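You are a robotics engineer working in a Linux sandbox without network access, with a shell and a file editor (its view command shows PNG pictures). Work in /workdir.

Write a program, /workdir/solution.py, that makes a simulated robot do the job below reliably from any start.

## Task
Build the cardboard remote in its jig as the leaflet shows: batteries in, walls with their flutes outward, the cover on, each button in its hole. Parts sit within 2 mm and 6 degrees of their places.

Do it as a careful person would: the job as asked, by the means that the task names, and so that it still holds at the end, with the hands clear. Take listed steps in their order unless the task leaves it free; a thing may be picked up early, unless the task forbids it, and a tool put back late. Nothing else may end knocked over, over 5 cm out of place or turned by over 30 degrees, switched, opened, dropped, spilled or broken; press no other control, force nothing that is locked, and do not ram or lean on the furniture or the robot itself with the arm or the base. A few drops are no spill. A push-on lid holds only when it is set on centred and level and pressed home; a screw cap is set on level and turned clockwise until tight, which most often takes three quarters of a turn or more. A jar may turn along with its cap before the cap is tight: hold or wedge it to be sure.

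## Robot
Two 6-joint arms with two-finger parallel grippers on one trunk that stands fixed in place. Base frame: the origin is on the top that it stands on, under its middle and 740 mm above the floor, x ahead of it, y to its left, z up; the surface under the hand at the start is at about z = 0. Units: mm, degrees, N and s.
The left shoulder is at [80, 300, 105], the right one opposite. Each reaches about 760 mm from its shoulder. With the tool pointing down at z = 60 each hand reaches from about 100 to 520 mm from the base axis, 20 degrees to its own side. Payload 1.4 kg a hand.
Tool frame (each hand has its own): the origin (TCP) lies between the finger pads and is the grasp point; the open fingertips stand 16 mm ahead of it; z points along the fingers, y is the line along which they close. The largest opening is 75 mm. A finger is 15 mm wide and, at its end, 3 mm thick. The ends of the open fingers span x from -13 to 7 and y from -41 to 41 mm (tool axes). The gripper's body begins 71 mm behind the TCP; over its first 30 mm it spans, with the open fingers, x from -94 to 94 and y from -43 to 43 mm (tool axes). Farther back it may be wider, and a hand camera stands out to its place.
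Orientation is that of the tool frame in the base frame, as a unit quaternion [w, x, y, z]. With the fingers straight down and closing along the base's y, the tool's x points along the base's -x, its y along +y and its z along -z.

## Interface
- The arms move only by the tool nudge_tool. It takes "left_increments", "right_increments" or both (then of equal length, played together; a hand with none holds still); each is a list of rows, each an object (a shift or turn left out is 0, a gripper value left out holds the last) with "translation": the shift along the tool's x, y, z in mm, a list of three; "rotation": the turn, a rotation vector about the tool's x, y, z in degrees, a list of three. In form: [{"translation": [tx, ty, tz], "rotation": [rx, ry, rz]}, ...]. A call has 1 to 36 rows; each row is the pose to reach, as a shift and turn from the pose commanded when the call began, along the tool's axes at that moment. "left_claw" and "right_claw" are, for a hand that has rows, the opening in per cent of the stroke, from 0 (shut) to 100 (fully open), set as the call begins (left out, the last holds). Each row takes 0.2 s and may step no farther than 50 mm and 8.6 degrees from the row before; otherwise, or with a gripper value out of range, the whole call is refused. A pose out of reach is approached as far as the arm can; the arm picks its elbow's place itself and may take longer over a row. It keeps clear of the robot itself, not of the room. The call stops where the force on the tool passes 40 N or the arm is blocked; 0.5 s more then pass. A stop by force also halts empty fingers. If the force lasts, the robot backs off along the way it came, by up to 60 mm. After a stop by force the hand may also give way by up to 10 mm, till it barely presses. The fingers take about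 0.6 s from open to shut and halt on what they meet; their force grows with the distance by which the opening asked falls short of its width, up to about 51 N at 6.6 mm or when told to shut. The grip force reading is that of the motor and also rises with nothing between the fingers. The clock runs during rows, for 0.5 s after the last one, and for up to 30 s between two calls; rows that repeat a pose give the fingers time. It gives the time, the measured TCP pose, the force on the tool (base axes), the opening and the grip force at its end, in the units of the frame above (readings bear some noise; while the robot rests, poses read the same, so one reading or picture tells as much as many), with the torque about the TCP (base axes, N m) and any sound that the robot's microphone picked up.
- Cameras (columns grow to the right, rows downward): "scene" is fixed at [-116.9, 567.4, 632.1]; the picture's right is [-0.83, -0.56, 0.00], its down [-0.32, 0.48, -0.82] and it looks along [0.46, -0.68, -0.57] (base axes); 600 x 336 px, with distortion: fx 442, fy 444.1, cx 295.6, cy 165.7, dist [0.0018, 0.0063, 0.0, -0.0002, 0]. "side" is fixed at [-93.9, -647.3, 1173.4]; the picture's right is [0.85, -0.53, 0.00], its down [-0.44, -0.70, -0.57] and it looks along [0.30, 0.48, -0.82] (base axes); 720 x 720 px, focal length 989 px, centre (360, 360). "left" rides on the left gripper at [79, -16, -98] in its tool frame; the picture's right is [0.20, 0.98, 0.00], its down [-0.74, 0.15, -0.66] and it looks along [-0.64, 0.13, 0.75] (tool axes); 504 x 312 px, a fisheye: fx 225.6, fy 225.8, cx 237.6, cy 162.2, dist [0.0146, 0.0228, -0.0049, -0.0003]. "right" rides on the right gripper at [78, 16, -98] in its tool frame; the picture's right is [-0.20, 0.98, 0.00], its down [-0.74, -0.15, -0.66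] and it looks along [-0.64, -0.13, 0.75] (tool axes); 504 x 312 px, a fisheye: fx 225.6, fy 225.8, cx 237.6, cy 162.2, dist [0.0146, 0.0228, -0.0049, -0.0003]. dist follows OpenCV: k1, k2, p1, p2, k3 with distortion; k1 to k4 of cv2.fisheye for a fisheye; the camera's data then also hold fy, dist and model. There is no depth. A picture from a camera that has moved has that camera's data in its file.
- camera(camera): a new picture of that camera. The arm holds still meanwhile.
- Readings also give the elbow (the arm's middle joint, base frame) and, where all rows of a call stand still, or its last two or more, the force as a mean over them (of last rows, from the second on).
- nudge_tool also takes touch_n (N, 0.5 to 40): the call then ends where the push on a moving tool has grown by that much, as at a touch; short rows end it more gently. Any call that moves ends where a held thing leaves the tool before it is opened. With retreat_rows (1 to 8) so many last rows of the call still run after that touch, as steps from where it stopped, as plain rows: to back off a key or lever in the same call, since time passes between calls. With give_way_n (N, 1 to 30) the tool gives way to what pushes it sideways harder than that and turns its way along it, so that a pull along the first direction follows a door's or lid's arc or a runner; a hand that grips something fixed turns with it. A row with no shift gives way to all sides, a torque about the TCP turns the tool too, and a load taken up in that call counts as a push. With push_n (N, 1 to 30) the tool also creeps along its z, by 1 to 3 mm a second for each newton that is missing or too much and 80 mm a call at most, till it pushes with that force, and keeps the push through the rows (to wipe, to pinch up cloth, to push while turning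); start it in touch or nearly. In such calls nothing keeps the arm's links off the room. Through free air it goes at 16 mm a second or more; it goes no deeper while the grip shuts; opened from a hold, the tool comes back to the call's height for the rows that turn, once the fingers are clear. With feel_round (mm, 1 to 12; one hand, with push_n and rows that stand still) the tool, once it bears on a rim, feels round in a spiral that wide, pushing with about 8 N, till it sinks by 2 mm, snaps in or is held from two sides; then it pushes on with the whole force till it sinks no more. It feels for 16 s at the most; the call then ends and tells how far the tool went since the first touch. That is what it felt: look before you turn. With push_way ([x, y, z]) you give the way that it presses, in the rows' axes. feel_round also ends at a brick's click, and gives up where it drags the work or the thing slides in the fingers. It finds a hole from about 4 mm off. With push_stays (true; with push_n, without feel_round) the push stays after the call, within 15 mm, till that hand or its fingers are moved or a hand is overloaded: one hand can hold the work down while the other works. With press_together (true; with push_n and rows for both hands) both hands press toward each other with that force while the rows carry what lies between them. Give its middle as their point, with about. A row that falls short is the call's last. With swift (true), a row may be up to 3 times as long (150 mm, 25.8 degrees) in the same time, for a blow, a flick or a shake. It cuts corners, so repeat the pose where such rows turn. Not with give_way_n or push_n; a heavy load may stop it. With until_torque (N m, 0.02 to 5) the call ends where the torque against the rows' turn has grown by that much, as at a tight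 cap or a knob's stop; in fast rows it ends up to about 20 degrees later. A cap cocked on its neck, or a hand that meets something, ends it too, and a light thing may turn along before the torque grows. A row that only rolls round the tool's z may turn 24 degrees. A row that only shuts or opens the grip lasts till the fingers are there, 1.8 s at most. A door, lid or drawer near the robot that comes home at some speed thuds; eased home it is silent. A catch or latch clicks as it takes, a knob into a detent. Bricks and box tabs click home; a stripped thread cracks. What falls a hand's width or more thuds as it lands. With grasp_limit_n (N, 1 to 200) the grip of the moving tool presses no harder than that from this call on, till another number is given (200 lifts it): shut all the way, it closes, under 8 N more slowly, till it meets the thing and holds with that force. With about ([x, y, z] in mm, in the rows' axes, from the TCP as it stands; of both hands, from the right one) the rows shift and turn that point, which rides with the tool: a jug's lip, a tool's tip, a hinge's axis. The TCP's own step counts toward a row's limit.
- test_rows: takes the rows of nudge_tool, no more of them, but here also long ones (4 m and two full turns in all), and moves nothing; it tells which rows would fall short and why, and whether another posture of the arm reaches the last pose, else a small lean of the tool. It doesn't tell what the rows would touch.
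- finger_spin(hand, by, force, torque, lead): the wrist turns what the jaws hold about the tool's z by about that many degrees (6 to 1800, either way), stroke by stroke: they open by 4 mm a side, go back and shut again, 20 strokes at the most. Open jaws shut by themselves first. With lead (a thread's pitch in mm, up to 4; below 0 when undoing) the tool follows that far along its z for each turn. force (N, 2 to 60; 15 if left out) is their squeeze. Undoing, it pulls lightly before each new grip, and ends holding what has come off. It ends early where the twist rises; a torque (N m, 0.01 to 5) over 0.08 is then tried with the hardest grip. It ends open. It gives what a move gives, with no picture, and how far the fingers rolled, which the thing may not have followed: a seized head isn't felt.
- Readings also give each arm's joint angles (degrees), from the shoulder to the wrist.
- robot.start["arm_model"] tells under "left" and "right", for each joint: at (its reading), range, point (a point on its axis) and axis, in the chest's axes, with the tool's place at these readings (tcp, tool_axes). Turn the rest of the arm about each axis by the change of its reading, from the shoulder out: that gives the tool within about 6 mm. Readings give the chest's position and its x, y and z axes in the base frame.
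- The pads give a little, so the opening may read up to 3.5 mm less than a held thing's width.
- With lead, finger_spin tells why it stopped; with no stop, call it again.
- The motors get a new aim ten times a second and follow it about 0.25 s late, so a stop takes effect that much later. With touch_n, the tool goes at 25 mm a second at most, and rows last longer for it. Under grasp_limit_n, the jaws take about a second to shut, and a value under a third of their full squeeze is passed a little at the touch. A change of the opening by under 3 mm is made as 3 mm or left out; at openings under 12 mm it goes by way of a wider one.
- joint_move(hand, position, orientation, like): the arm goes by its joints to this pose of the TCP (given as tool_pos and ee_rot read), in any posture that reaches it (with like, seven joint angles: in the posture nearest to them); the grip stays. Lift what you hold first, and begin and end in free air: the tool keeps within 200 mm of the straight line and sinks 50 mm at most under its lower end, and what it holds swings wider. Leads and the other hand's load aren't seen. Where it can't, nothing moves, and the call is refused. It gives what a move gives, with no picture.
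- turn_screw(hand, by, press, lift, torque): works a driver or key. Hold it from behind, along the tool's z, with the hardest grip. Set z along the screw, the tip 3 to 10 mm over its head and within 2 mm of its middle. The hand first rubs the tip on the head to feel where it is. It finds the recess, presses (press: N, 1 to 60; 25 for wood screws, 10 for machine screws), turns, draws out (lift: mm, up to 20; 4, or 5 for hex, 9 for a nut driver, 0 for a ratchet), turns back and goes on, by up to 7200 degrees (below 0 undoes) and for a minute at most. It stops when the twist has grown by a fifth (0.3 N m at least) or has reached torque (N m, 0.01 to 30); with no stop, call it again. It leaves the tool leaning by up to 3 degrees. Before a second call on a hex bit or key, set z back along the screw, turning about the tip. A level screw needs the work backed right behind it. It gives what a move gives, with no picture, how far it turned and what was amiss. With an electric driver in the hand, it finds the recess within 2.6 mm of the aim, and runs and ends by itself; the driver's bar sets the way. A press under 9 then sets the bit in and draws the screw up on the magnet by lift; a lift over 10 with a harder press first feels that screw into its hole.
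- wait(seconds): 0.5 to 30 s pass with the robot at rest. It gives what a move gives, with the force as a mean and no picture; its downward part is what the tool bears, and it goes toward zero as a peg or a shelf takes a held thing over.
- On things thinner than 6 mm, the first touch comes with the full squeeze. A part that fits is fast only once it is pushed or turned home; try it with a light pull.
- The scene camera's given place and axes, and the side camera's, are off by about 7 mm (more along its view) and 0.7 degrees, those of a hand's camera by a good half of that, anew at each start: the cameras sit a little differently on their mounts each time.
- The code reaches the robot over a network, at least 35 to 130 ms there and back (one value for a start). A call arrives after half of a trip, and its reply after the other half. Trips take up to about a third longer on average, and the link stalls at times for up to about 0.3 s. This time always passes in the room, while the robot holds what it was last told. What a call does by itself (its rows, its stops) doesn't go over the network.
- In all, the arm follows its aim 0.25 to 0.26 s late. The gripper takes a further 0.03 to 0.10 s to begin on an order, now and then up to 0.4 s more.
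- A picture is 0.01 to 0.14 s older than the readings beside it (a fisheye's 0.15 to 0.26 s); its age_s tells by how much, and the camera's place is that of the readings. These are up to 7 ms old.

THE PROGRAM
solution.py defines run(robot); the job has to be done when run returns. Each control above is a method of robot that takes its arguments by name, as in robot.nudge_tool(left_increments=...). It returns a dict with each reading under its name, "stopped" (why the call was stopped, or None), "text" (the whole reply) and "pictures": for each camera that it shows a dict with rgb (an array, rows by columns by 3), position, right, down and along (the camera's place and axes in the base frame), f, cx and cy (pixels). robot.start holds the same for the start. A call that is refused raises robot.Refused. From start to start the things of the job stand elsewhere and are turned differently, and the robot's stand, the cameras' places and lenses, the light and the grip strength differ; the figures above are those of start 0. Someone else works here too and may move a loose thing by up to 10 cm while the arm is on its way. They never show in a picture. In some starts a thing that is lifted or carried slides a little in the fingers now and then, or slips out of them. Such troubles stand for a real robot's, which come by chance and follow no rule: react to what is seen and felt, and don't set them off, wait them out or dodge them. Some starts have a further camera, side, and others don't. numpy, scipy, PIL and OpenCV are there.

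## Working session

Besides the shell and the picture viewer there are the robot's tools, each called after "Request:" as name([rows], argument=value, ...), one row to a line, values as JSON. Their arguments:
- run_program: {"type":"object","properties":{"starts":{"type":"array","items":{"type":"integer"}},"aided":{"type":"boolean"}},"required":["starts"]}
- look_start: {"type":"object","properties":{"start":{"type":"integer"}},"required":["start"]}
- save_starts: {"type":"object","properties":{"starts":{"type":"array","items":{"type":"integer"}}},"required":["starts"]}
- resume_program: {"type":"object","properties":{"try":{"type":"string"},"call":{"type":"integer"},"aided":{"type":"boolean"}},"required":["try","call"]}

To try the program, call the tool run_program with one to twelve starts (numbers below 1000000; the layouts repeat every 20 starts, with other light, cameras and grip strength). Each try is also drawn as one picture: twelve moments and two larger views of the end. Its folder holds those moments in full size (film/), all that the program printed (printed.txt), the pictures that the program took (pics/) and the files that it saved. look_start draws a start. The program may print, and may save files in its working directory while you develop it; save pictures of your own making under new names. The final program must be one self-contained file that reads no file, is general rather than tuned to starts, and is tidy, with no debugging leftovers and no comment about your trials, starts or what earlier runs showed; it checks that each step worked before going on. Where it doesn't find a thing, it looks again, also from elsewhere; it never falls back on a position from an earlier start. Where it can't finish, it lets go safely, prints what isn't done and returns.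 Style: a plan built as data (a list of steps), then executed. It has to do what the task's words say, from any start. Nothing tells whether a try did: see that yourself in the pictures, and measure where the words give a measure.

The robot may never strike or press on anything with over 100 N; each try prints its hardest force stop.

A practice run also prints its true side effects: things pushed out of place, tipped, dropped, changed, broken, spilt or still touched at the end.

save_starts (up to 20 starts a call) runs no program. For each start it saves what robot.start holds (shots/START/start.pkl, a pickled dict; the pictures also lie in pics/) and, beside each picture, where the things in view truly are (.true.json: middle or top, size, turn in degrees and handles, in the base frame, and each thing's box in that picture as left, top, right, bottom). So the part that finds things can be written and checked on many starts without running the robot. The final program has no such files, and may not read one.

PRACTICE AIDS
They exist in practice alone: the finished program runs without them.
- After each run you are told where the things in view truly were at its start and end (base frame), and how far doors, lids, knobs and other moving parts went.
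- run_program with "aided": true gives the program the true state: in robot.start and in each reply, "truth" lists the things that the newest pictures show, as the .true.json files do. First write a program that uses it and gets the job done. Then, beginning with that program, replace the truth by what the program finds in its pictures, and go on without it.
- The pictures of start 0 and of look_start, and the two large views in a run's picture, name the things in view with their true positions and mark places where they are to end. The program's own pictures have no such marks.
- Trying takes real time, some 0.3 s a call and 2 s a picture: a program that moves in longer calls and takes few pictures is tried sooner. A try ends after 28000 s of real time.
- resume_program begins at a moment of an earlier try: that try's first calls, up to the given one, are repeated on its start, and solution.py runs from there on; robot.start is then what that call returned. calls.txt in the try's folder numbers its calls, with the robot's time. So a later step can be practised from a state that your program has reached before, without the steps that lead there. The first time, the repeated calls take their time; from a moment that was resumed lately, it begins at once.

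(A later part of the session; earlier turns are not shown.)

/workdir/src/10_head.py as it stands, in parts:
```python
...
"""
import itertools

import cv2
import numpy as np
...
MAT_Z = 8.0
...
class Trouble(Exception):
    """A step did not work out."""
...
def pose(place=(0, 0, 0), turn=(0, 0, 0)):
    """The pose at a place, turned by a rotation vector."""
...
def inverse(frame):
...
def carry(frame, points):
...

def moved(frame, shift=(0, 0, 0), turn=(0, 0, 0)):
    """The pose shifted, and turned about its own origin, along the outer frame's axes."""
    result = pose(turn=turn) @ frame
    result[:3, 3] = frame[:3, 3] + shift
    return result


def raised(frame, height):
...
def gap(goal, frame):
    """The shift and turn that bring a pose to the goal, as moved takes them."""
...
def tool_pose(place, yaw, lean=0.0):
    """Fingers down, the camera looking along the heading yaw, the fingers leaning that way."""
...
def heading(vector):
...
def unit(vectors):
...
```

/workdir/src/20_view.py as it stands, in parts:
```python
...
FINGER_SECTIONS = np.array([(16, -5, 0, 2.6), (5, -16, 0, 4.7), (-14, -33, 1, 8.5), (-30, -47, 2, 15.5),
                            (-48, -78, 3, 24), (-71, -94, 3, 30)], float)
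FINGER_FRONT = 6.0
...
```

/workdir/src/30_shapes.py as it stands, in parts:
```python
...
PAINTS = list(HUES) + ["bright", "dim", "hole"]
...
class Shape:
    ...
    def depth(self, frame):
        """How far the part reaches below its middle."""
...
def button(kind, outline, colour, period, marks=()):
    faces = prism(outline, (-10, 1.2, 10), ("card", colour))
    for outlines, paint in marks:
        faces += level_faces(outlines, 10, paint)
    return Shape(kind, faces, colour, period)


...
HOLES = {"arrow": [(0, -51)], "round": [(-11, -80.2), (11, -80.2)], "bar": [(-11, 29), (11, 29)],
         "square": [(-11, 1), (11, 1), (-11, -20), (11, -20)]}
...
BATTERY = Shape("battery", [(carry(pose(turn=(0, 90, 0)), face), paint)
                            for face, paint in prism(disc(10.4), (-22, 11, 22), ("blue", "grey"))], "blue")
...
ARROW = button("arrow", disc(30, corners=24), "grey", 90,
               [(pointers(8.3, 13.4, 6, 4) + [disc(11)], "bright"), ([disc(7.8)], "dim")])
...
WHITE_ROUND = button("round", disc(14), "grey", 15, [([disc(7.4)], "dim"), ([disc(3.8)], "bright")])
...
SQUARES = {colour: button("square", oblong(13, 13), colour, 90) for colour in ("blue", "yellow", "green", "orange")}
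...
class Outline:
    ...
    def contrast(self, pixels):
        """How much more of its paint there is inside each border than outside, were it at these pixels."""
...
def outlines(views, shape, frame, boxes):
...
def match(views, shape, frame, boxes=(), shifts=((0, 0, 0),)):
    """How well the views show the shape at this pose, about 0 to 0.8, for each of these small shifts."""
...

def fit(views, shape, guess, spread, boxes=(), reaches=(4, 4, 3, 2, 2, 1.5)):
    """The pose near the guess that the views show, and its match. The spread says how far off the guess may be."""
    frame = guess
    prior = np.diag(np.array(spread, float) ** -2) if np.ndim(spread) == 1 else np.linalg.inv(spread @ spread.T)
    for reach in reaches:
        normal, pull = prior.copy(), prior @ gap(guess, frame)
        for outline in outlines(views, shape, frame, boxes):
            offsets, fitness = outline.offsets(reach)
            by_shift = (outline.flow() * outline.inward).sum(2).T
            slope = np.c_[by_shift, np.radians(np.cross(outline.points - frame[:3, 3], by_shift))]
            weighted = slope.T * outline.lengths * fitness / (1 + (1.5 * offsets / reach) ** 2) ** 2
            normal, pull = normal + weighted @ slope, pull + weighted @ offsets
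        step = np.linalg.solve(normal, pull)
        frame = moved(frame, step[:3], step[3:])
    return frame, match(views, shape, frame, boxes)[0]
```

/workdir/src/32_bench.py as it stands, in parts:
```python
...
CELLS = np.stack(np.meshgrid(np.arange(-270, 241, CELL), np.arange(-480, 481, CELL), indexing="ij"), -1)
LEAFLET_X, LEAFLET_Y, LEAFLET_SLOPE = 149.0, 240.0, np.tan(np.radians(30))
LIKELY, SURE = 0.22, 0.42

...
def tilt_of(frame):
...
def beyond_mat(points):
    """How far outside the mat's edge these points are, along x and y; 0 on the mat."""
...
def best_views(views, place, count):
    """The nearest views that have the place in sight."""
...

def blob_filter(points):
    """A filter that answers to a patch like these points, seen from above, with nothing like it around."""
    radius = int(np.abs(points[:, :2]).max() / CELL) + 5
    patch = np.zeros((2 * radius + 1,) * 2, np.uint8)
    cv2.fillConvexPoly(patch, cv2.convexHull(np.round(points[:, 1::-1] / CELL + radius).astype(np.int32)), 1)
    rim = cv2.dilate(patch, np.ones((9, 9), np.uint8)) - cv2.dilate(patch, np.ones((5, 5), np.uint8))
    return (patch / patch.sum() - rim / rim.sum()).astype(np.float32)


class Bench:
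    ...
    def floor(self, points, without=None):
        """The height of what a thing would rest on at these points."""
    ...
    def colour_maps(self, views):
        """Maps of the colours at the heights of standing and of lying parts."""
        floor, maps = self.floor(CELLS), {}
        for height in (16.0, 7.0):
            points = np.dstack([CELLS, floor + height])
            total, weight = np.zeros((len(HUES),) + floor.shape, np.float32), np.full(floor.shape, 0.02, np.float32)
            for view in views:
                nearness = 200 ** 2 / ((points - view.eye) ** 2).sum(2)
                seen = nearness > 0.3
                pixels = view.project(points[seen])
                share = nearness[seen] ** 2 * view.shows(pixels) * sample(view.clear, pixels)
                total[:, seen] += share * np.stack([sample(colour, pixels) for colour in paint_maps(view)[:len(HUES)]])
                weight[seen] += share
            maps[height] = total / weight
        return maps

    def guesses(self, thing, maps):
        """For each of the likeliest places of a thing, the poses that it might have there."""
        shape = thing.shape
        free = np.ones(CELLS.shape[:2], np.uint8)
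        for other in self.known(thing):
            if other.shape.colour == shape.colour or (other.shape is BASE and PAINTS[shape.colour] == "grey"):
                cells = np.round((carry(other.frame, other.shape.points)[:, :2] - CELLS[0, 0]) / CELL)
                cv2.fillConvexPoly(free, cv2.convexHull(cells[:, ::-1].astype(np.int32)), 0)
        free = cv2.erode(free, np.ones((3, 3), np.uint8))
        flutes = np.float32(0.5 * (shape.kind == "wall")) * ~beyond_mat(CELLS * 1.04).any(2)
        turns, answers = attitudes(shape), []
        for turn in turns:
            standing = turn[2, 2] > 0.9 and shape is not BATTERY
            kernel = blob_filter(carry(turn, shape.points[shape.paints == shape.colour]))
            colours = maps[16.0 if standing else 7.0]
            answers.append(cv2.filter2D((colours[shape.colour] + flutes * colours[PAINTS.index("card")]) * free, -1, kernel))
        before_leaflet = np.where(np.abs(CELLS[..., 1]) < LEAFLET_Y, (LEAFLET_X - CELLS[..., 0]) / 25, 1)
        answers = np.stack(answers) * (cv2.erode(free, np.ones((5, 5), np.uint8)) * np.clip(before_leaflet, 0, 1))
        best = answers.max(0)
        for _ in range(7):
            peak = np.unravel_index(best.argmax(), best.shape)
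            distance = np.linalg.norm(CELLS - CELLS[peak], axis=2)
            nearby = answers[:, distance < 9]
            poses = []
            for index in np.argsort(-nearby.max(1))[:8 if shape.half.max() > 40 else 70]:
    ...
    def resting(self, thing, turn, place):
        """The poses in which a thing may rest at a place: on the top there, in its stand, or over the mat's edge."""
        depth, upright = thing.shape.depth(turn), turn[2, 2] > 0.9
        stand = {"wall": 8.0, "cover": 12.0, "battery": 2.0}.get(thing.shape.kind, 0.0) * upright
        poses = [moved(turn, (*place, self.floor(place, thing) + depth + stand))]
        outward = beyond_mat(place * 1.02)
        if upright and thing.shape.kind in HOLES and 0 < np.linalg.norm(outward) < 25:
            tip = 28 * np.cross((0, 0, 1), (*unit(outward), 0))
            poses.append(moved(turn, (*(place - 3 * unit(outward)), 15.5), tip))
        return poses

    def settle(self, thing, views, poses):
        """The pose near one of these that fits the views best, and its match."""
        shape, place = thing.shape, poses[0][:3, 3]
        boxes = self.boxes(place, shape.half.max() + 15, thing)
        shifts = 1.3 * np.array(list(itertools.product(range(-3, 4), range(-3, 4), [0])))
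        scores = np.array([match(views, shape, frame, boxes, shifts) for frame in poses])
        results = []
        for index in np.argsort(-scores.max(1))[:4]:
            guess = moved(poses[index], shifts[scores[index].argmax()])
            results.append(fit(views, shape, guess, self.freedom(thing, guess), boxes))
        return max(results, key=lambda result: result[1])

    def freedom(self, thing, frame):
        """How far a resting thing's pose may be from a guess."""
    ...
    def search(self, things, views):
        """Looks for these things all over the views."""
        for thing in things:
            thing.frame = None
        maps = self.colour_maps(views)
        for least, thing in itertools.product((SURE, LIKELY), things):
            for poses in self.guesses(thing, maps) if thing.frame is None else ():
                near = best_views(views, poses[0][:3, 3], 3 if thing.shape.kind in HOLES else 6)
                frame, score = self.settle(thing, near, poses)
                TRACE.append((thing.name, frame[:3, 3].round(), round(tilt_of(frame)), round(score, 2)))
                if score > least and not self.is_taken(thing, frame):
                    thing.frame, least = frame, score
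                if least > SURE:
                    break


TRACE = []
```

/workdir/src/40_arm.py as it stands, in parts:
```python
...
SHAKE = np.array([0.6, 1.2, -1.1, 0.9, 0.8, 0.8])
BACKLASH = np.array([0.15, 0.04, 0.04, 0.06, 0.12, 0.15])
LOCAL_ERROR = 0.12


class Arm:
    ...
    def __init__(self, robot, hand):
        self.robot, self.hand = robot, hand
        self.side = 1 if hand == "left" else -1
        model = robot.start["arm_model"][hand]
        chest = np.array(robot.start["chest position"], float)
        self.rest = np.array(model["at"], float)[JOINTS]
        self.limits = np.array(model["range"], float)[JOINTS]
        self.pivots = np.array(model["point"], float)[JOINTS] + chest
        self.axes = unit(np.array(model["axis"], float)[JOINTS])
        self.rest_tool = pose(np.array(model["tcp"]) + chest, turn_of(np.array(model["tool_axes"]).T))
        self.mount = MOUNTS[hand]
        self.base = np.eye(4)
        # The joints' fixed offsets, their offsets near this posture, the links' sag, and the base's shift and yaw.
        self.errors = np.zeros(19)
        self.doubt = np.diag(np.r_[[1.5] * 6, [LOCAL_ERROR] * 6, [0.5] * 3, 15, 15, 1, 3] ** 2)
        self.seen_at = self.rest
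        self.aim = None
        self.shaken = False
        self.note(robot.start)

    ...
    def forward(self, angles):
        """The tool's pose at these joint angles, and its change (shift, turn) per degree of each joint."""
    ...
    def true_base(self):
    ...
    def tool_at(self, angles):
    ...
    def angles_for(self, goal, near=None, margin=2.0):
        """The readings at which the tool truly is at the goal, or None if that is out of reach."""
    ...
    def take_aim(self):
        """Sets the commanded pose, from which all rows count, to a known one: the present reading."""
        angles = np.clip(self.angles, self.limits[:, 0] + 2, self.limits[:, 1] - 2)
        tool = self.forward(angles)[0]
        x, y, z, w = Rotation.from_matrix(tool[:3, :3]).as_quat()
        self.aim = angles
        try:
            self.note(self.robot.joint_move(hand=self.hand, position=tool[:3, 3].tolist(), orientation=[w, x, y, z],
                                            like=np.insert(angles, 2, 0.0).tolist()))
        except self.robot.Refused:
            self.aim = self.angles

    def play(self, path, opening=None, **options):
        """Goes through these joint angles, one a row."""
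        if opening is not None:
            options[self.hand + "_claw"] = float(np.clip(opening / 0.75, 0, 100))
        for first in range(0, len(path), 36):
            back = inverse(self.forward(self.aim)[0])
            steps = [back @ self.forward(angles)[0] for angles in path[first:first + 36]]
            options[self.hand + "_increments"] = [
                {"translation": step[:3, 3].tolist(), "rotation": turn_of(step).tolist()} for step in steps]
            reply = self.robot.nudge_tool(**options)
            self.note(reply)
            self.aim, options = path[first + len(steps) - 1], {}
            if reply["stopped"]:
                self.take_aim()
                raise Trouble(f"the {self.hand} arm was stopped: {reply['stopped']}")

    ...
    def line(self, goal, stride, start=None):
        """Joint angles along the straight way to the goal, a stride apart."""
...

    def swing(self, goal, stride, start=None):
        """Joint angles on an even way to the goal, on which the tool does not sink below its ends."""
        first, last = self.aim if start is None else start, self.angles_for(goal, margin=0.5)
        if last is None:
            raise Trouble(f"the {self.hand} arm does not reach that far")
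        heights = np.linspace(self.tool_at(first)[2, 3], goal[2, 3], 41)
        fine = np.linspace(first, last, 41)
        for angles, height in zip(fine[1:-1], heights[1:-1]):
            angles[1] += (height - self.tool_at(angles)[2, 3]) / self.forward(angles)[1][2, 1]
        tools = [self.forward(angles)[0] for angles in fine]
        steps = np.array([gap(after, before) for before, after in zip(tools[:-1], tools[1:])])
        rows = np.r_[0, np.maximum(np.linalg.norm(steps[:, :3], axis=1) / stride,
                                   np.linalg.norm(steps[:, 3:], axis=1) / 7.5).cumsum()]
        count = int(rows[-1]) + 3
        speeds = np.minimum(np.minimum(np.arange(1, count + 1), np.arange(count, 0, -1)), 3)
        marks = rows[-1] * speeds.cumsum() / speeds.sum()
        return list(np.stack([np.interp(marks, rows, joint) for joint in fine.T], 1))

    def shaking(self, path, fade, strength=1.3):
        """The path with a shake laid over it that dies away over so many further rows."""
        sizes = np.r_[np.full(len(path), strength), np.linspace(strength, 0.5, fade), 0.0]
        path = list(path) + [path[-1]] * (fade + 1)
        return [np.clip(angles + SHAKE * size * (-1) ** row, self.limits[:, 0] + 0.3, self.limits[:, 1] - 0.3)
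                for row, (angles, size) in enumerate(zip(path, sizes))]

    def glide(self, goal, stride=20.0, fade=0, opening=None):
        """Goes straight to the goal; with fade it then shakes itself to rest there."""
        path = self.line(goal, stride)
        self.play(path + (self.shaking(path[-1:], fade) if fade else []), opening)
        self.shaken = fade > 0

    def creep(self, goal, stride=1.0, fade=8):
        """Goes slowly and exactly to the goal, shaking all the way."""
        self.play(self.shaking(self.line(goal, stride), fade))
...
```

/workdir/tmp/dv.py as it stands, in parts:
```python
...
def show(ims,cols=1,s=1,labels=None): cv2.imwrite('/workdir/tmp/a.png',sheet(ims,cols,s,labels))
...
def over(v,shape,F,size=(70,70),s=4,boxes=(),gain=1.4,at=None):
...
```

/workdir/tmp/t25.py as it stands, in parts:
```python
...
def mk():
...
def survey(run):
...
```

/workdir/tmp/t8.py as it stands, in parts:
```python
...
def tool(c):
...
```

```bash
cd /workdir && python - <<'E'
s=open('src/30_shapes.py').read()
s=s.replace("""def fit(views,""","""def colour_match(views, shape, frame):
    \"\"\"Like match, by the borders of the shape's main colour alone.\"\"\"
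    total, length = 0.0, 20.0
    for outline in outlines(views, shape, frame, ()):
        lengths = outline.lengths * (outline.paints == shape.colour)
        total, length = total + outline.contrast(outline.pixels) @ lengths, length + lengths.sum()
    return total / length


def fit(views,""")
open('src/30_shapes.py','w').write(s)
s=open('src/32_bench.py').read()
s=s.replace("""            results.append(fit(views, shape, guess, self.freedom(thing, guess), boxes))
""","""            frame, score = fit(views, shape, guess, self.freedom(thing, guess), boxes)
            results.append((frame, (score + colour_match(views, shape, frame)) / 2))
""")
s=s.replace("np.float32(0.5 * (shape.kind == \"wall\")) * ~beyond_mat(CELLS * 1.04).any(2)","np.float32(0.5 * (shape.kind == \"wall\")) * ~beyond_mat(CELLS + 12 * np.sign(CELLS)).any(2)")
open('src/32_bench.py','w').write(s)
E
cd tmp; export OMP_NUM_THREADS=1; (python t25.py 010_start14 010_start8 010_start3 010_start10 > o1.txt &  python t25.py 010_start18 010_start19 009_start0 009_start2 009_start9 > o2.txt; wait); cat o1.txt o2.txt | grep -E 'wall 2|NONE|tilt [0-9]+ 90' | grep -v battery | sort -s -k1,2 | awk '{$1=$1};1' | cut -c1-80
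cat > t28.py <<'E'
from t25 import *
ims=[]
for run,sh,p,yaw in(('010_start8',ARROW,(-56,-372,15),0),('010_start10',WHITE_ROUND,(-27,-367,7),0),('010_start18',SQUARES['blue'],(144,-244,6.5),90)):
    V=survey(run); F=pose(p,(0,0,yaw))@pose(turn=(90,0,0)); W=best_views(V,np.array(p,float),3)
    G,s=fit(W,sh,F,(5,5,.3,4,4,20)); print(match(W,sh,F),s,colour_match(W,sh,G),gap(G,F))
    ims+=[over(v,sh,G,(50,50),6) for v in W]
    if sh is ARROW:
        B=mk(); B.things['base'].frame=pose((0,0,14.5)); TRACE.clear(); B.search([B.things[n] for n in('cover','arrow','bar','bar 2','round w')],V); print([t[1:] for t in TRACE if t[0]=='arrow'])
show(ims,3)
E
python t28.py
```

```text
arrow NONE [0.28, 0.23, 0.2, 0.18, 0.14, 0.12, 0.12, 0.11, 0.11, 0.1, 0.07, 0.07
long wall 2 [ 0.31 -0.06 3.05] yaw -0.0 tilt 0 0 [0.44]
long wall 2 [ 0.22 -0.07 3.02] yaw -0.0 tilt 0 0 [0.34, 0.34, 0.26, 0.26, 0.26, 
long wall 2 [ 0.24 -0.01 2.99] yaw -0.0 tilt 0 0 [0.41, 0.41, 0.25, 0.25, 0.25, 
long wall 2 [0.23 0.11 3.13] yaw -0.1 tilt 0 0 [0.29, 0.29, 0.26, 0.26, 0.26, 0.
long wall 2 [ 0.17 -0.18 2.94] yaw -0.1 tilt 0 0 [0.51]
long wall 2 [0.17 0.26 2.88] yaw -0.0 tilt 0 0 [0.45]
long wall 2 [ 0.29 -0.17 3.18] yaw -0.1 tilt 0 0 [0.43]
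long wall 2 [0.22 0.04 3.11] yaw 0.0 tilt 0 0 [0.35, 0.35, 0.19, 0.19, 0.16, 0.1
long wall 2 [ 0.17 -0.06 2.99] yaw -0.0 tilt 0 0 [0.35, 0.35, 0.26, 0.26, 0.25, 
round w [ 1.91 -0.95 0.13] yaw -1.9 tilt 89 90 [0.39, 0.39, 0.31, 0.31, 0.29, 0.
short wall 2 [-0.15 0.23 2.58] yaw -0.1 tilt 0 0 [0.35, 0.35, 0.24, 0.24, 0.15, 
short wall 2 [-0.23 0.21 2.79] yaw 0.1 tilt 0 0 [0.4, 0.39, 0.39, 0.25, 0.25, 0.
short wall 2 [-0.17 0.19 2.53] yaw -0.3 tilt 0 0 [0.3, 0.3, 0.24, 0.24, 0.16, 0.
short wall 2 [-0.26 -0.86 3.45] yaw 1.0 tilt 0 0 [0.37, 0.36, 0.36, 0.23, 0.23, 
short wall 2 [-0.23 0.15 2.6 ] yaw -0.0 tilt 0 0 [0.41, 0.41, 0.25, 0.25, 0.19, 
short wall 2 [-0.32 0.18 2.57] yaw -0.3 tilt 0 0 [0.35, 0.35, 0.24, 0.24, 0.19, 
short wall 2 [-0.31 0.11 2.9 ] yaw 1.1 tilt 0 0 [0.31, 0.31, 0.23, 0.2, 0.2, 0.2
short wall 2 [-0.17 -0.52 3.09] yaw 0.2 tilt 0 0 [0.42, 0.39, 0.39, 0.24, 0.24, 
short wall 2 [-0.19 0.18 2.6 ] yaw -0.0 tilt 0 0 [0.38, 0.38, 0.23, 0.15, 0.15, 
square blue [-0.91 -0.52 -0.48] yaw 2.3 tilt 92 90 [0.39, 0.39, 0.21, 0.21, 0.05
square orange [-0.57 -0.4 -0.55] yaw 2.0 tilt 81 90 [0.53]
square yellow [-0.18 0.58 -0.49] yaw 1.2 tilt 87 90 [0.61, 0.4]
[0.28] 0.31029234764128283 0.2405471278332028 [-0.96 -0.07 -0.24 -0.11 -3.99  2.19]
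[(array([   5., -329.,   23.]), 91, np.float64(0.23)), (array([   2., -147.,   18.]), 0, np.float64(0.28)), (array([ -11., -287.,   23.]), 86, np.float64(0.2)), (array([-54., 148.,  23.]), 84, np.float64(0.14)), (array([-101.,  157.,   23.]), 90, np.float64(0.12)), (array([  -7., -322.,   18.]), 0, np.float64(0.18)), (array([ -49., -383.,   15.]), 88, np.float64(0.07)), (array([-54., 148.,  23.]), 84, np.float64(0.14)), (array([-101.,  157.,   23.]), 90, np.float64(0.12)), (array([ -49., -383.,   15.]), 88, np.float64(0.07)), (array([-110.,  143.,   23.]), 95, np.float64(0.16)), (array([ 108., -143.,   23.]), 93, np.float64(0.02)), (array([  62., -347.,   15.]), 92, np.float64(0.1)), (array([ -5., 301.,  18.]), 179, np.float64(0.1))]
[0.36] 0.37516563547691667 0.5026847515688864 [-0.28 -0.12 -0.1  -5.05 -0.17  1.74]
[0.29] 0.32989688361532155 0.44827897319469556 [-0.9  -0.56  0.01 -1.36  1.89  0.73]
```

View /workdir/tmp/a.png

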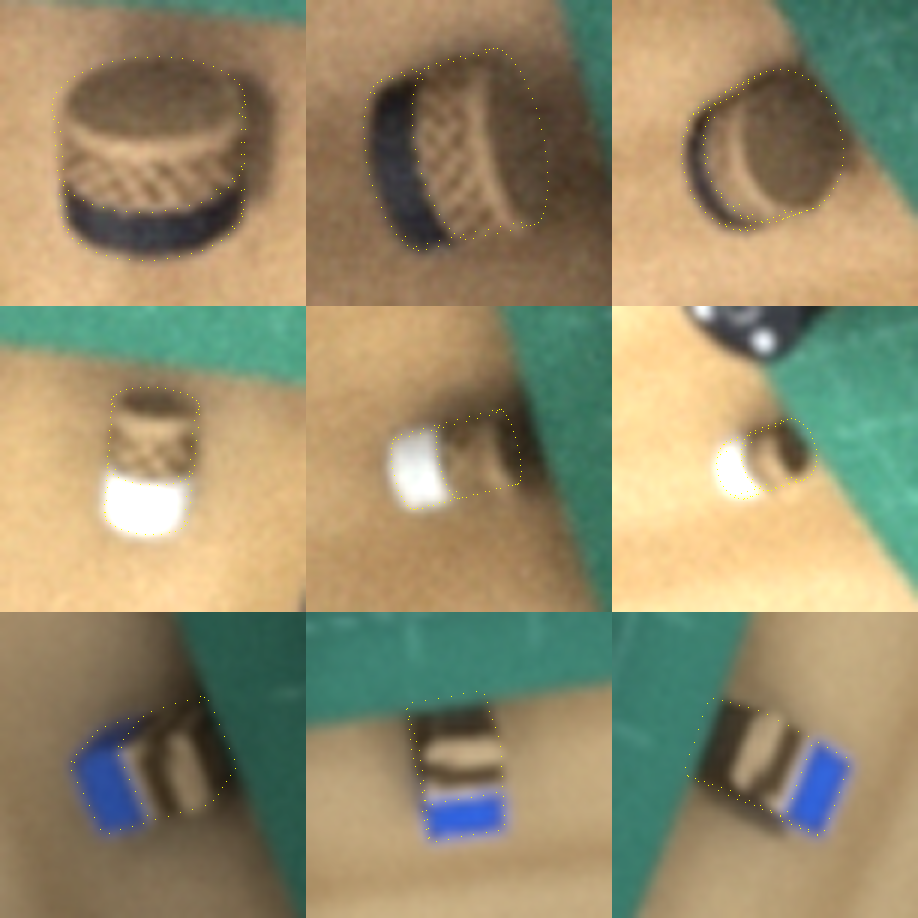

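```bash
cd /workdir && python - <<'E'
s=open('src/30_shapes.py').read()
s=s.replace("(-10, 1.2, 10)","(-10, 2.0, 10)")
open('src/30_shapes.py','w').write(s)
s=open('src/32_bench.py').read()
s=s.replace("for height in (16.0, 7.0):","for height in (10.0, 17.0, 25.0):")
s=s.replace("""            standing = turn[2, 2] > 0.9 and shape is not BATTERY
            kernel = blob_filter(carry(turn, shape.points[shape.paints == shape.colour]))
            colours = maps[16.0 if standing else 7.0]
            answers.append(cv2.filter2D((colours[shape.colour] + flutes * colours[PAINTS.index("card")]) * free, -1, kernel))
""","""            painted = carry(turn, shape.points[shape.paints == shape.colour])
            top = rest_height(shape, turn) + 0.6 * painted[:, 2].max()
            colours = maps[min(maps, key=lambda height: abs(height - top))]
            answers.append(cv2.filter2D((colours[shape.colour] + flutes * colours[PAINTS.index("card")]) * free, -1,
                                        blob_filter(painted)))
""")
s=s.replace("""        depth, upright = thing.shape.depth(turn), turn[2, 2] > 0.9
        stand = {"wall": 8.0, "cover": 12.0, "battery": 2.0}.get(thing.shape.kind, 0.0) * upright
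        poses = [moved(turn, (*place, self.floor(place, thing) + depth + stand))]
""","""        poses = [moved(turn, (*place, self.floor(place, thing) + rest_height(thing.shape, turn)))]
""")
s=s.replace("if upright and thing.shape.kind in HOLES","if tilt_of(turn) < 10 and thing.shape.kind in HOLES")
s=s.replace("""def blob_filter(""","""def rest_height(shape, turn):
    \"\"\"How high a part's middle is over the mat; some kinds come on stands.\"\"\"
    return shape.depth(turn) + STANDS.get(shape.kind, 0.0) * (tilt_of(turn) < 10)


def blob_filter(""")
s=s.replace("LIKELY, SURE =","STANDS = {\"wall\": 8.0, \"cover\": 12.0, \"battery\": 2.0}\nLIKELY, SURE =")
s=s.replace("round(score, 2)))\n","round(score, 2)))  # dev\n").replace("TRACE = []\n","TRACE = []  # dev\n")
open('src/32_bench.py','w').write(s)

s=open('src/40_arm.py').read()
s=s.replace("""        self.aim = None
        self.shaken""","""        self.aim = self.sent = None
        self.droop = np.zeros(6)
        self.shaken""")
s=s.replace("""        self.aim = angles
        try:""","""        self.aim = self.sent = angles
        try:""").replace("""            self.aim = self.angles

""","""            self.aim = self.sent = self.angles

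""")
s=s.replace("""            back = inverse(self.forward(self.aim)[0])
            steps = [back @ self.forward(angles)[0] for angles in path[first:first + 36]]
""","""            back = inverse(self.forward(self.sent)[0])
            orders = np.clip(path[first:first + 36] - self.droop, self.limits[:, 0] + 0.3, self.limits[:, 1] - 0.3)
            steps = [back @ self.forward(angles)[0] for angles in orders]
""")
s=s.replace("self.aim, options = path[first + len(steps) - 1], {}","self.aim, self.sent, options = path[first + len(steps) - 1], orders[-1], {}")
a=s.index("    def swing("); b=s.index("        tools = [self.forward(angles)[0] for angles in fine]")
s=s[:a]+'''    def hoisted(self, angles, height):
        """These angles, with the shoulder alone turned to bring the tool to that height."""
        angles = angles.copy()
        for _ in range(2):
            angles[1] += (height - self.tool_at(angles)[2, 3]) / self.forward(angles)[1][2, 1]
        return angles

    def swing(self, goal, stride, start=None):
        """Joint angles on a way up to the travelling height, over, and down to the goal."""
        first, last = self.aim if start is None else start, self.angles_for(goal, margin=0.5)
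        if last is None:
            raise Trouble(f"the {self.hand} arm does not reach that far")
        heights = np.linspace(max(self.tool_at(first)[2, 3], TRAVEL_Z), max(goal[2, 3], TRAVEL_Z), 25)
        fine = np.array([first, *map(self.hoisted, np.linspace(first, last, 25), heights), last])
'''+s[b:]
s=s.replace("""        return [np.clip(angles + SHAKE * size * (-1) ** row, self.limits[:, 0] + 0.3, self.limits[:, 1] - 0.3)
                for row, (angles, size) in enumerate(zip(path, sizes))]
""","""        return [angles + SHAKE * size * (-1) ** row for row, (angles, size) in enumerate(zip(path, sizes))]
""")
a=s.index("    def glide("); b=s.index("    def creep(")
s=s[:a]+'''    def travel(self, goal, opening=None):
        self.play(self.swing(goal, 30), opening)
        self.shaken = False

    def arrive(self, goal, stride=30.0, opening=None):
        """Travels to a goal in free air and comes to rest exactly there."""
        path = self.swing(raised(goal, 8), stride)
        self.play(path + self.shaking(self.line(goal, 3, path[-1]), 10), opening)
        self.shaken = True
        self.learn_droop()

    def learn_droop(self):
        """Takes in how far from their aims the joints have come to rest in free air."""
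        self.droop = np.clip(self.droop + 0.25 * np.clip(self.angles - self.aim, -0.3, 0.3), -0.5, 0.5)

    def rise(self, height):
        """Goes up without any shake."""
        self.play(list(np.linspace(self.aim, self.hoisted(self.aim, self.tool_at(self.aim)[2, 3] + height), 8)[1:]))
        self.shaken = False

'''+s[b:]
s=s.replace("LOCAL_ERROR = 0.12\n","LOCAL_ERROR = 0.12\nTRAVEL_Z = 90.0\n")
open('src/40_arm.py','w').write(s)
E
cd tmp; export OMP_NUM_THREADS=1; (python t25.py 010_start14 010_start8 010_start3 010_start10 > o1.txt &  python t25.py 010_start18 010_start19 009_start0 009_start2 009_start9 > o2.txt; wait); cat o1.txt o2.txt | grep -E 'NONE|tilt [0-9]+ 90|\[[^]]*[0-9][0-9]\.' | grep -vE 'battery|base' | sort -s -k1,2 | awk '{$1=$1};1' | cut -c1-80
python - <<'E'
import pickle,numpy as np
s=pickle.load(open('/workdir/shots/0/start.pkl','rb')); print(s['arm_model']['left']['range'], s['arm_model']['left']['point'],s['arm_model']['left']['tcp'])
E
grep -E '====|hover|direct|down|push|truth' /workdir/runs/009_start9/say.txt | head -44 | cut -c1-150
```

```text
arrow [ 13.25 370.89 8.04] yaw -0.3 tilt 80 90 [0.28, 0.28, 0.22, 0.22, 0.21, 0.
long wall 2 [ 71.78 -195.51 -6.13] yaw -0.3 tilt 0 0 [0.26, 0.26, 0.26, 0.26, 0.
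round w [ 0.13 0.12 -0.06] yaw -3.6 tilt 82 90 [0.43, 0.31, 0.29, 0.0]
square blue [-1.12 0.32 -0.56] yaw -0.7 tilt 88 90 [0.41, 0.41, 0.21, 0.21, 0.06
square orange [-0.55 -0.25 -0.57] yaw 1.6 tilt 79 90 [0.59]
square yellow [-0.17 0.91 -0.46] yaw -1.8 tilt 87 90 [0.61]
[[-148.0, 173.0], [-88.0, 118.0], [0.0, 0.0], [2.0, 175.0], [-88.0, 88.0], [2.0, 178.0], [-118.0, 118.0]] [[60.0, 300.0, -40.9], [80.0, 299.8, 0.0], [80.0, 299.8, 0.0], [190.6, 298.9, 239.7], [442.3, 296.7, 256.6], [481.1, 296.4, 182.3], [441.2, 296.5, 147.3]] [395.9, 295.5, 16.8]
[36 v11 t49] ==== batt left (0, -90, -90)
[46 v16 t68] hover err [-0.17 -0.69  0.36 -0.01 -0.17 -0.16] innov [-0.29  0.1  -0.13]  w 9.5 [1.3, -0.6, 0.0]
[48 v17 t73] direct err [-1.05  0.31 -2.46  0.1   0.15 -0.29] innov [-0.13 -0.72  0.06]  w 9.5 [-1.3, 2.0, -0.6]
[50 v18 t76] down err [-0.52 -0.17 -0.07 -0.08 -0.21 -0.07] innov [-0.3   0.11 -0.06]  w 9.5 [-0.2, 0.4, 1.2]
[55 v20 t81] truth battery [10. 69. 20.] -162.0 90 [15.0, 25.0]
[55 v20 t81] ==== batt left (0, -90, -90)
[65 v25 t100] hover err [-0.86  1.83 -0.21  0.26  0.11  0.08] innov [0.46 0.48 0.11]  w 9.9 [-3.1, 2.3, -0.3]
[67 v26 t104] direct err [-0.85  0.86 -2.69  0.13  0.32 -0.02] innov [ 0.33  0.44 -0.04]  w 9.9 [-2.5, 1.8, -1.3]
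[69 v27 t107] down err [ 0.52 -0.01  0.02 -0.03 -0.26  0.04] innov [ 0.11  0.59 -0.16]  w 9.9 [2.4, -1.2, 1.0]
[74 v29 t113] truth battery [-11.  70.  20.] -101.0 90 [15.0, 25.0]
[74 v29 t113] ==== long left (0, -90, -90)
[84 v34 t134] hover err [-0.98  1.07 -1.02  0.34  0.02 -0.01] innov [-0.23 -0.22 -0.26]  w 3.7 [-0.2, -0.6, -0.8]
[86 v35 t138] direct err [-0.11 -0.36 -2.77 -0.08 -0.17 -0.07] innov [0.03 0.19 0.05]  w 3.7 [1.8, -1.8, 0.5]
[88 v36 t141] down err [-0.18  0.28 -1.89 -0.06 -0.26  0.11] innov [ 0.56  0.54 -0.3 ]  w 3.7 [0.6, 0.1, -0.2]
[93 v38 t147] truth long wall [24.  0. 20.] 90.0 0 [9.0, 31.0]
[93 v38 t147] ==== long left (0, -90, -90)
[103 v43 t167] hover err [-0.6   0.69  0.21  0.2   0.01 -0.15] innov [-0.42 -0.11 -0.15]  w 3.7 [0.5, -1.0, -0.4]
[105 v44 t171] direct err [ 0.33  0.3  -1.96 -0.06 -0.04 -0.08] innov [0.42 0.54 0.3 ]  w 3.7 [-2.0, 1.9, -0.1]
[107 v45 t174] down err [ 0.15 -0.41 -1.98 -0.1  -0.06 -0.02] innov [-0.15  0.12 -0.23]  w 3.7 [2.3, -3.5, 0.9]
[112 v47 t180] truth long wall [-24.   0.  20.] -90.0 0 [9.0, 31.0]
[112 v47 t180] ==== short left (20, 0, 0)
[122 v52 t202] hover err [ 1.25 -1.33  6.56 -0.74 -0.82 -0.14] innov [-0.14 -0.4   0.02]  w 3.7 [-3.8, 6.4, -0.7]
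[124 v53 t207] direct err [ 2.08 -2.18  9.23 -1.   -1.34 -0.12] innov [-0.44 -0.3  -0.05]  w 3.7 [3.0, -4.1, 4.5]
[130 v56 t226] down err [ 0.22 -0.05 -0.04 -0.29 -0.52  0.01] innov [ 0.28 -0.56  0.22]  w 3.7 [-5.7, 8.6, -2.7]
[135 v58 t231] truth short wall [  -1. -100.   20.] 0.0 0 [9.0, 31.0]
[135 v58 t231] ==== short left (0, 0, 0)
[145 v63 t252] hover err [-1.02  1.29  6.57 -0.42  0.05  0.18] innov [-0.01  1.08  0.02]  w 3.7 [-1.1, 1.2, 2.3]
[147 v64 t257] direct err [-1.49  0.95  9.46 -0.66 -0.23 -0.  ] innov [0.13 0.31 0.2 ]  w 3.7 [1.5, -1.2, 5.2]
[155 v68 t284] down err [-1.35  0.08 12.16 -0.93 -0.41 -0.1 ] innov [0.17 0.17 0.41]  w 3.7 [-0.6, 0.5, 7.6]
[157 v69 t288] push err [ 0.94 -0.13  2.21 -1.23 -0.73  0.07] innov [0.41 0.2  0.67]  w 3.7 [1.7, -0.4, 9.1]
[162 v71 t294] truth short wall [ -2. 100.  27.] 180.0 22 [9.0, 46.0]
[162 v71 t294] ==== cover right (0, 90, 90)
[173 v76 t318] hover err [-1.15  0.23  0.07 -0.2  -0.18  0.29] innov [-0.91  0.34 -0.6 ]  w 57.8 [-1.8, -1.8, -0.4]
[175 v77 t322] direct err [-0.71 -0.89 -1.84 -0.18 -0.04  0.05] innov [0.18 0.06 0.23]  w 57.8 [-3.1, -4.9, -0.8]
[177 v78 t325] down err [-0.37 -1.04 -1.83 -0.11 -0.25 -0.14] innov [ 0.87 -0.75  0.39]  w 57.8 [-0.8, -0.8, 1.1]
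[182 v80 t331] truth keypad cover [-1. -1. 30.] -90.0 0 [26.0, 35.0]
[182 v80 t331] ==== arrow right (0, -23.0, 360)
[192 v85 t353] hover err [-0.98 -1.49 -1.13 -0.38  0.17 -0.13] innov [ 0.25 -1.02 -0.15]  w 28.9 [-3.0, -3.3, -1.8]
[194 v86 t358] direct err [-0.98  0.17 -3.37 -0.24 -0.14  0.42] innov [-0.45  0.47 -0.03]  w 28.9 [-1.8, -0.9, -1.5]
[196 v87 t362] down err [-0.25 -0.11  4.14 -0.21 -0.13  0.2 ] innov [-0.26  0.41 -0.04]  w 28.9 [-1.4, -0.4, -0.6]
[200 v89 t365] truth arrow button [  0. -51.  31.] -90.0 0 [21.0, 41.0]
[200 v89 t365] ==== round right (0, 26.0, 360)
[210 v94 t382] hover err [-0.69 -0.94  1.07 -0.28 -0.02 -0.12] innov [ 0.12 -0.22  0.25]  w 12.9 [-2.7, -3.1, -1.4]
[212 v95 t387] direct err [-0.71 -0.49 -2.   -0.15  0.06  0.06] innov [ 0.17 -0.3  -0.13]  w 12.9 [-2.0, -1.7, -1.7]
```

```bash
cd /workdir
cat > src/50_grips.py <<'E'
# ---------------------------------------------------------------- choosing a grip

LEANS = (-35.0, 45.0)
UP = np.array([0.0, 0.0, 1.0])


class Handling(NamedTuple):
    """How a kind of part is gripped and put in."""
    headings: tuple  # the hand's headings in the part's frame
    spots: tuple  # the points of the part that may lie between the pads
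    force: float
    rims: tuple  # the heights over its seat at which it can catch on something
    release: float  # the height over its seat at which it is let go


def button_handling(step):
    return Handling(tuple(range(0, 360, step)), ((0, 0, 8), (0, 0, 4)), 12, (14.1,), 4.5)


HANDLING = {"battery": Handling((0, 180), ((0, 0, 2),), 15, (4.0,), 0),
            "wall": Handling((0, 180), ((0, 0, 5), (10, 0, 5), (-10, 0, 5)), 20, (TABS,), 0),
            "cover": Handling((90, 270), ((0, 0, 0), (0, -20, 0), (0, -40, 0)), 14, (5.0,), 0),
            "arrow": button_handling(30), "round": button_handling(30),
            "square": button_handling(90), "bar": button_handling(90)}


class Transfer(NamedTuple):
    """One way to take a thing and put it down elsewhere."""
    cost: float
    thing: Thing
    arm: Arm
    width: float
    take: np.ndarray  # the tool's pose as it takes the thing
    goal: np.ndarray  # the thing's pose as it is let go


def hand_points(opening):
    """Points all over the fingers, the gripper's body and the camera, in the tool's frame."""
    sections = np.concatenate([np.linspace(lower, upper, 5) for lower, upper in zip(FINGER_SECTIONS, FINGER_SECTIONS[1:])])
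    fingers = [(x, side * (y + opening / 2), z) for z, back, pad, outer in sections for side in (1, -1)
               for x in np.linspace(back, FINGER_FRONT, int(3 - back / 6)) for y in (pad, outer)]
    body = itertools.product(np.linspace(-94, 10, 9), np.linspace(-60, 60, 11), (-71, -101))
    camera = itertools.product((68, 80, 92), np.linspace(-30, 30, 7), (-87, -110))
    return np.array([*fingers, *body, *camera])


def clearance(points, boxes):
    """How far the nearest of these points is from table, mat, leaflet and boxes."""
    over_mat = np.maximum(points[:, 2] - MAT_Z, np.linalg.norm(beyond_mat(points), axis=1))
    before_leaflet = np.maximum(0.87 * (LEAFLET_X + LEAFLET_SLOPE * points[:, 2] - points[:, 0]),
                                np.abs(points[:, 1]) - LEAFLET_Y)
    apart = [(np.abs(carry(inverse(frame), points)) - half).max(1).min() for frame, half in boxes]
    return min(points[:, 2].min(), over_mat.min(), before_leaflet.min(), *apart)


def lean_of(tool):
    return np.degrees(np.arctan2(-tool[2, 0], -tool[2, 2]))


def grips(thing):
    """The tool's poses in the thing's frame that suit how it lies, each with its width and a cost."""
    shape, handling = thing.shape, HANDLING[thing.shape.kind]
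    up = thing.frame[2, :3]
    turned = shape.kind in ("round", "arrow")
    tipped = tilt_of(thing.frame) > 10
    first = heading(up) if turned and tipped else 0
    for yaw, angle in itertools.product(handling.headings, range(-180, 180, 5)):
        turn = tool_pose((0, 0, 0), first + yaw, angle)
        lean = lean_of(thing.frame @ turn)
        if LEANS[0] - 1 < lean < LEANS[1] + 1 and abs(up @ turn[:3, 1]) < 0.55 and (tipped or angle % 10 == 0 or abs(angle) > 30):
            width = 2 * (shape.half[0] if turned else np.abs(turn[:3, 1]) @ shape.half)
            for (rank, spot), lift in itertools.product(enumerate(handling.spots), (0, 2, 4) if tipped else (0,)):
                cost = abs(lean) + 0.3 * width + 6 * rank + lift + 40 * abs(up @ turn[:3, 1])
                yield moved(turn, spot + lift * up) @ pose((0, 0, -11)), width, cost


class Planner:
    """Finds the easiest way to bring a thing to one of several poses."""

    def __init__(self, arms, bench):
        self.arms, self.bench = arms, bench
        self.memory = {}

    def is_free(self, thing, tool, opening):
        """Whether the open hand has room here and on its way down to here."""
        key = (thing, np.round(tool, 2).tobytes(), opening)
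        if key not in self.memory:
            points = carry(tool, hand_points(opening))
            boxes = self.bench.boxes(tool[:3, 3], 120, thing) + self.bench.stands
            self.memory[key] = all(clearance(points + height * UP, boxes) > 0.7 for height in (0, 8))
        return self.memory[key]

    def strain(self, arm, tool):
        """How awkward this pose is for the arm; infinite if it is out of reach."""
        key = (arm, np.round(tool, 2).tobytes())
        if key not in self.memory:
            across = -arm.side * carry(inverse(arm.true_base()), tool[:3, 3])[1]
            angles = arm.angles_for(tool, margin=2.5) if across < 200 else None
            self.memory[key] = np.inf
            if angles is not None and arm.angles_for(raised(tool, 32), angles, margin=1.5) is not None:
                self.memory[key] = 0.05 * abs(angles[5]) + 0.6 * max(50 - angles[2], 0)
        return self.memory[key]

    def options(self, thing, goals, slack):
        """Transfers to these goals, which the thing may miss by a tilt of up to slack; reach and room unchecked."""
        for grip, width, cost in grips(thing):
            for goal in goals:
                put = goal @ grip
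                lean = lean_of(put)
                for tilt in range(0, slack + 1, 6) if abs(put[2, 1]) < 0.1 else ():
                    eased = lean - np.sign(lean) * tilt
                    if LEANS[0] - 1 < eased < LEANS[1] + 1 and tilt <= abs(lean):
                        tilted = moved(goal, turn=np.sign(lean) * tilt * put[:3, 1]) if tilt else goal
                        tilted = raised(tilted, thing.shape.depth(tilted) - thing.shape.depth(goal))
                        yield cost + abs(eased) + 1.5 * tilt, thing, grip, width, tilted

    def best(self, things, goals, slack=0, release=0.0):
        """The cheapest transfer of one of these things to one of these poses, or None."""
        best = None
        options = [option for thing in things for option in self.options(thing, goals, slack)]
        for cost, thing, grip, width, goal in sorted(options, key=lambda option: option[0]):
            if best and cost >= best.cost:
                break
            take, put = thing.frame @ grip, goal @ grip
            if self.is_free(thing, take, width + 7) and self.is_free(thing, raised(put, release), width + 4):
                cost += 15 * (not self.is_free(thing, take, width + 16))
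                for arm in self.arms:
                    total = cost + self.strain(arm, take)
                    total += self.strain(arm, put) if total < np.inf else 0
                    if total < (best.cost if best else np.inf):
                        best = Transfer(total, thing, arm, width, take, goal)
        return best

    def spots(self, thing):
        """Free places on the mat, well within the arms' reach."""
        ahead = self.arms[0].true_base()[:2, 3] + (270, 0)
        places = np.array(list(itertools.product(range(-140, 61, 20), range(-300, 301, 20))), float)
        boxes = self.bench.boxes(np.zeros(3), 600, thing) + self.bench.stands
        room = np.min([(np.abs((places - frame[:2, 3]) @ frame[:2, :2]) - half[:2]).max(1) for frame, half in boxes], 0)
        room -= min(thing.shape.half.max(), 30)
        for wish in (ahead + (0, 80 * np.sign(thing.frame[1, 3])), ahead, thing.frame[:2, 3]):
            costs = np.where(room > 12, np.linalg.norm(places - wish, axis=1) - 3 * np.minimum(room, 50), np.inf)
            if costs.min() < np.inf:
                room[np.linalg.norm(places - places[costs.argmin()], axis=1) < 45] = 0
                yield places[costs.argmin()]

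    def relay(self, thing):
        """A transfer to a free place where the thing stands, or else lies, better than now; or None."""
        shape = thing.shape
        upright = [pose(turn=(0, 0, yaw)) for yaw in range(0, 360, 30 if shape.kind in ("round", "arrow") else 90)]
        if tilt_of(thing.frame) > 135:
            lying = [pose(turn=(side, 0, 0)) @ turn for side in (90, -90) for turn in upright]
        else:
            level = moved(thing.frame, -thing.frame[:3, 3], (90 - tilt_of(thing.frame)) * unit(np.cross(UP, thing.frame[:3, 2])))
            lying = [moved(level, turn=(0, 0, yaw - heading(level[:3, 2]))) for yaw in (90, -90)]
        for turns, place in itertools.product((upright, lying)[:1 + (shape.kind in HOLES)], list(self.spots(thing))):
            transfer = self.best([thing], [moved(turn, (*place, MAT_Z + shape.depth(turn))) for turn in turns], 18, 0.5)
            if transfer:
                return transfer
        return None


E
python - <<'E'
s=open('/workdir/src/10_head.py').read()
s=s.replace("import itertools\n","import itertools\nfrom typing import NamedTuple\n")
s=s.replace("""    result = pose(turn=turn) @ frame
    result[:3, 3] = frame[:3, 3] + shift""","""    result = frame.copy() if turn is None else pose(turn=turn) @ frame
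    result[:3, 3] = frame[:3, 3] + shift""").replace("def moved(frame, shift=(0, 0, 0), turn=(0, 0, 0)):","def moved(frame, shift=(0, 0, 0), turn=None):")
open('/workdir/src/10_head.py','w').write(s)
E
python - <<'E'
import json,glob,numpy as np
names=set()
for k in range(20):
    T={}
    for f in glob.glob(f'/workdir/shots/{k}/pics/*.true.json'):
        d=json.load(open(f)); d=d if isinstance(d,list) else d.get('things',d)
        for t in d: T[(t['name'],tuple(t.get('centre') or t.get('top')))]=t
    J=np.array([t for t in T.values() if 'cover' in t['name']][0]['centre'][:2])-(65,-235)
    print(k,J,[(n,(np.array(c[:2])-J).round().astype(int).tolist(),t.get('size')) for (n,c),t in T.items() if not any(w in n for w in('button','wall','battery','cover'))])
E
```

```text
0 [389. -55.] []
1 [389.  95.] []
2 [389.  45.] []
3 [339. -55.] []
4 [389.  95.] []
5 [339.  -5.] []
6 [389.  45.] []
7 [339. 145.] []
8 [389.  45.] []
9 [339.  -5.] []
10 [339.  -5.] []
11 [389. -55.] []
12 [339.  -5.] []
13 [339.  -5.] []
14 [289. -55.] []
15 [339.  -5.] []
16 [389.  95.] []
17 [389. -55.] []
18 [389.  95.] []
19 [389. 145.] []
```

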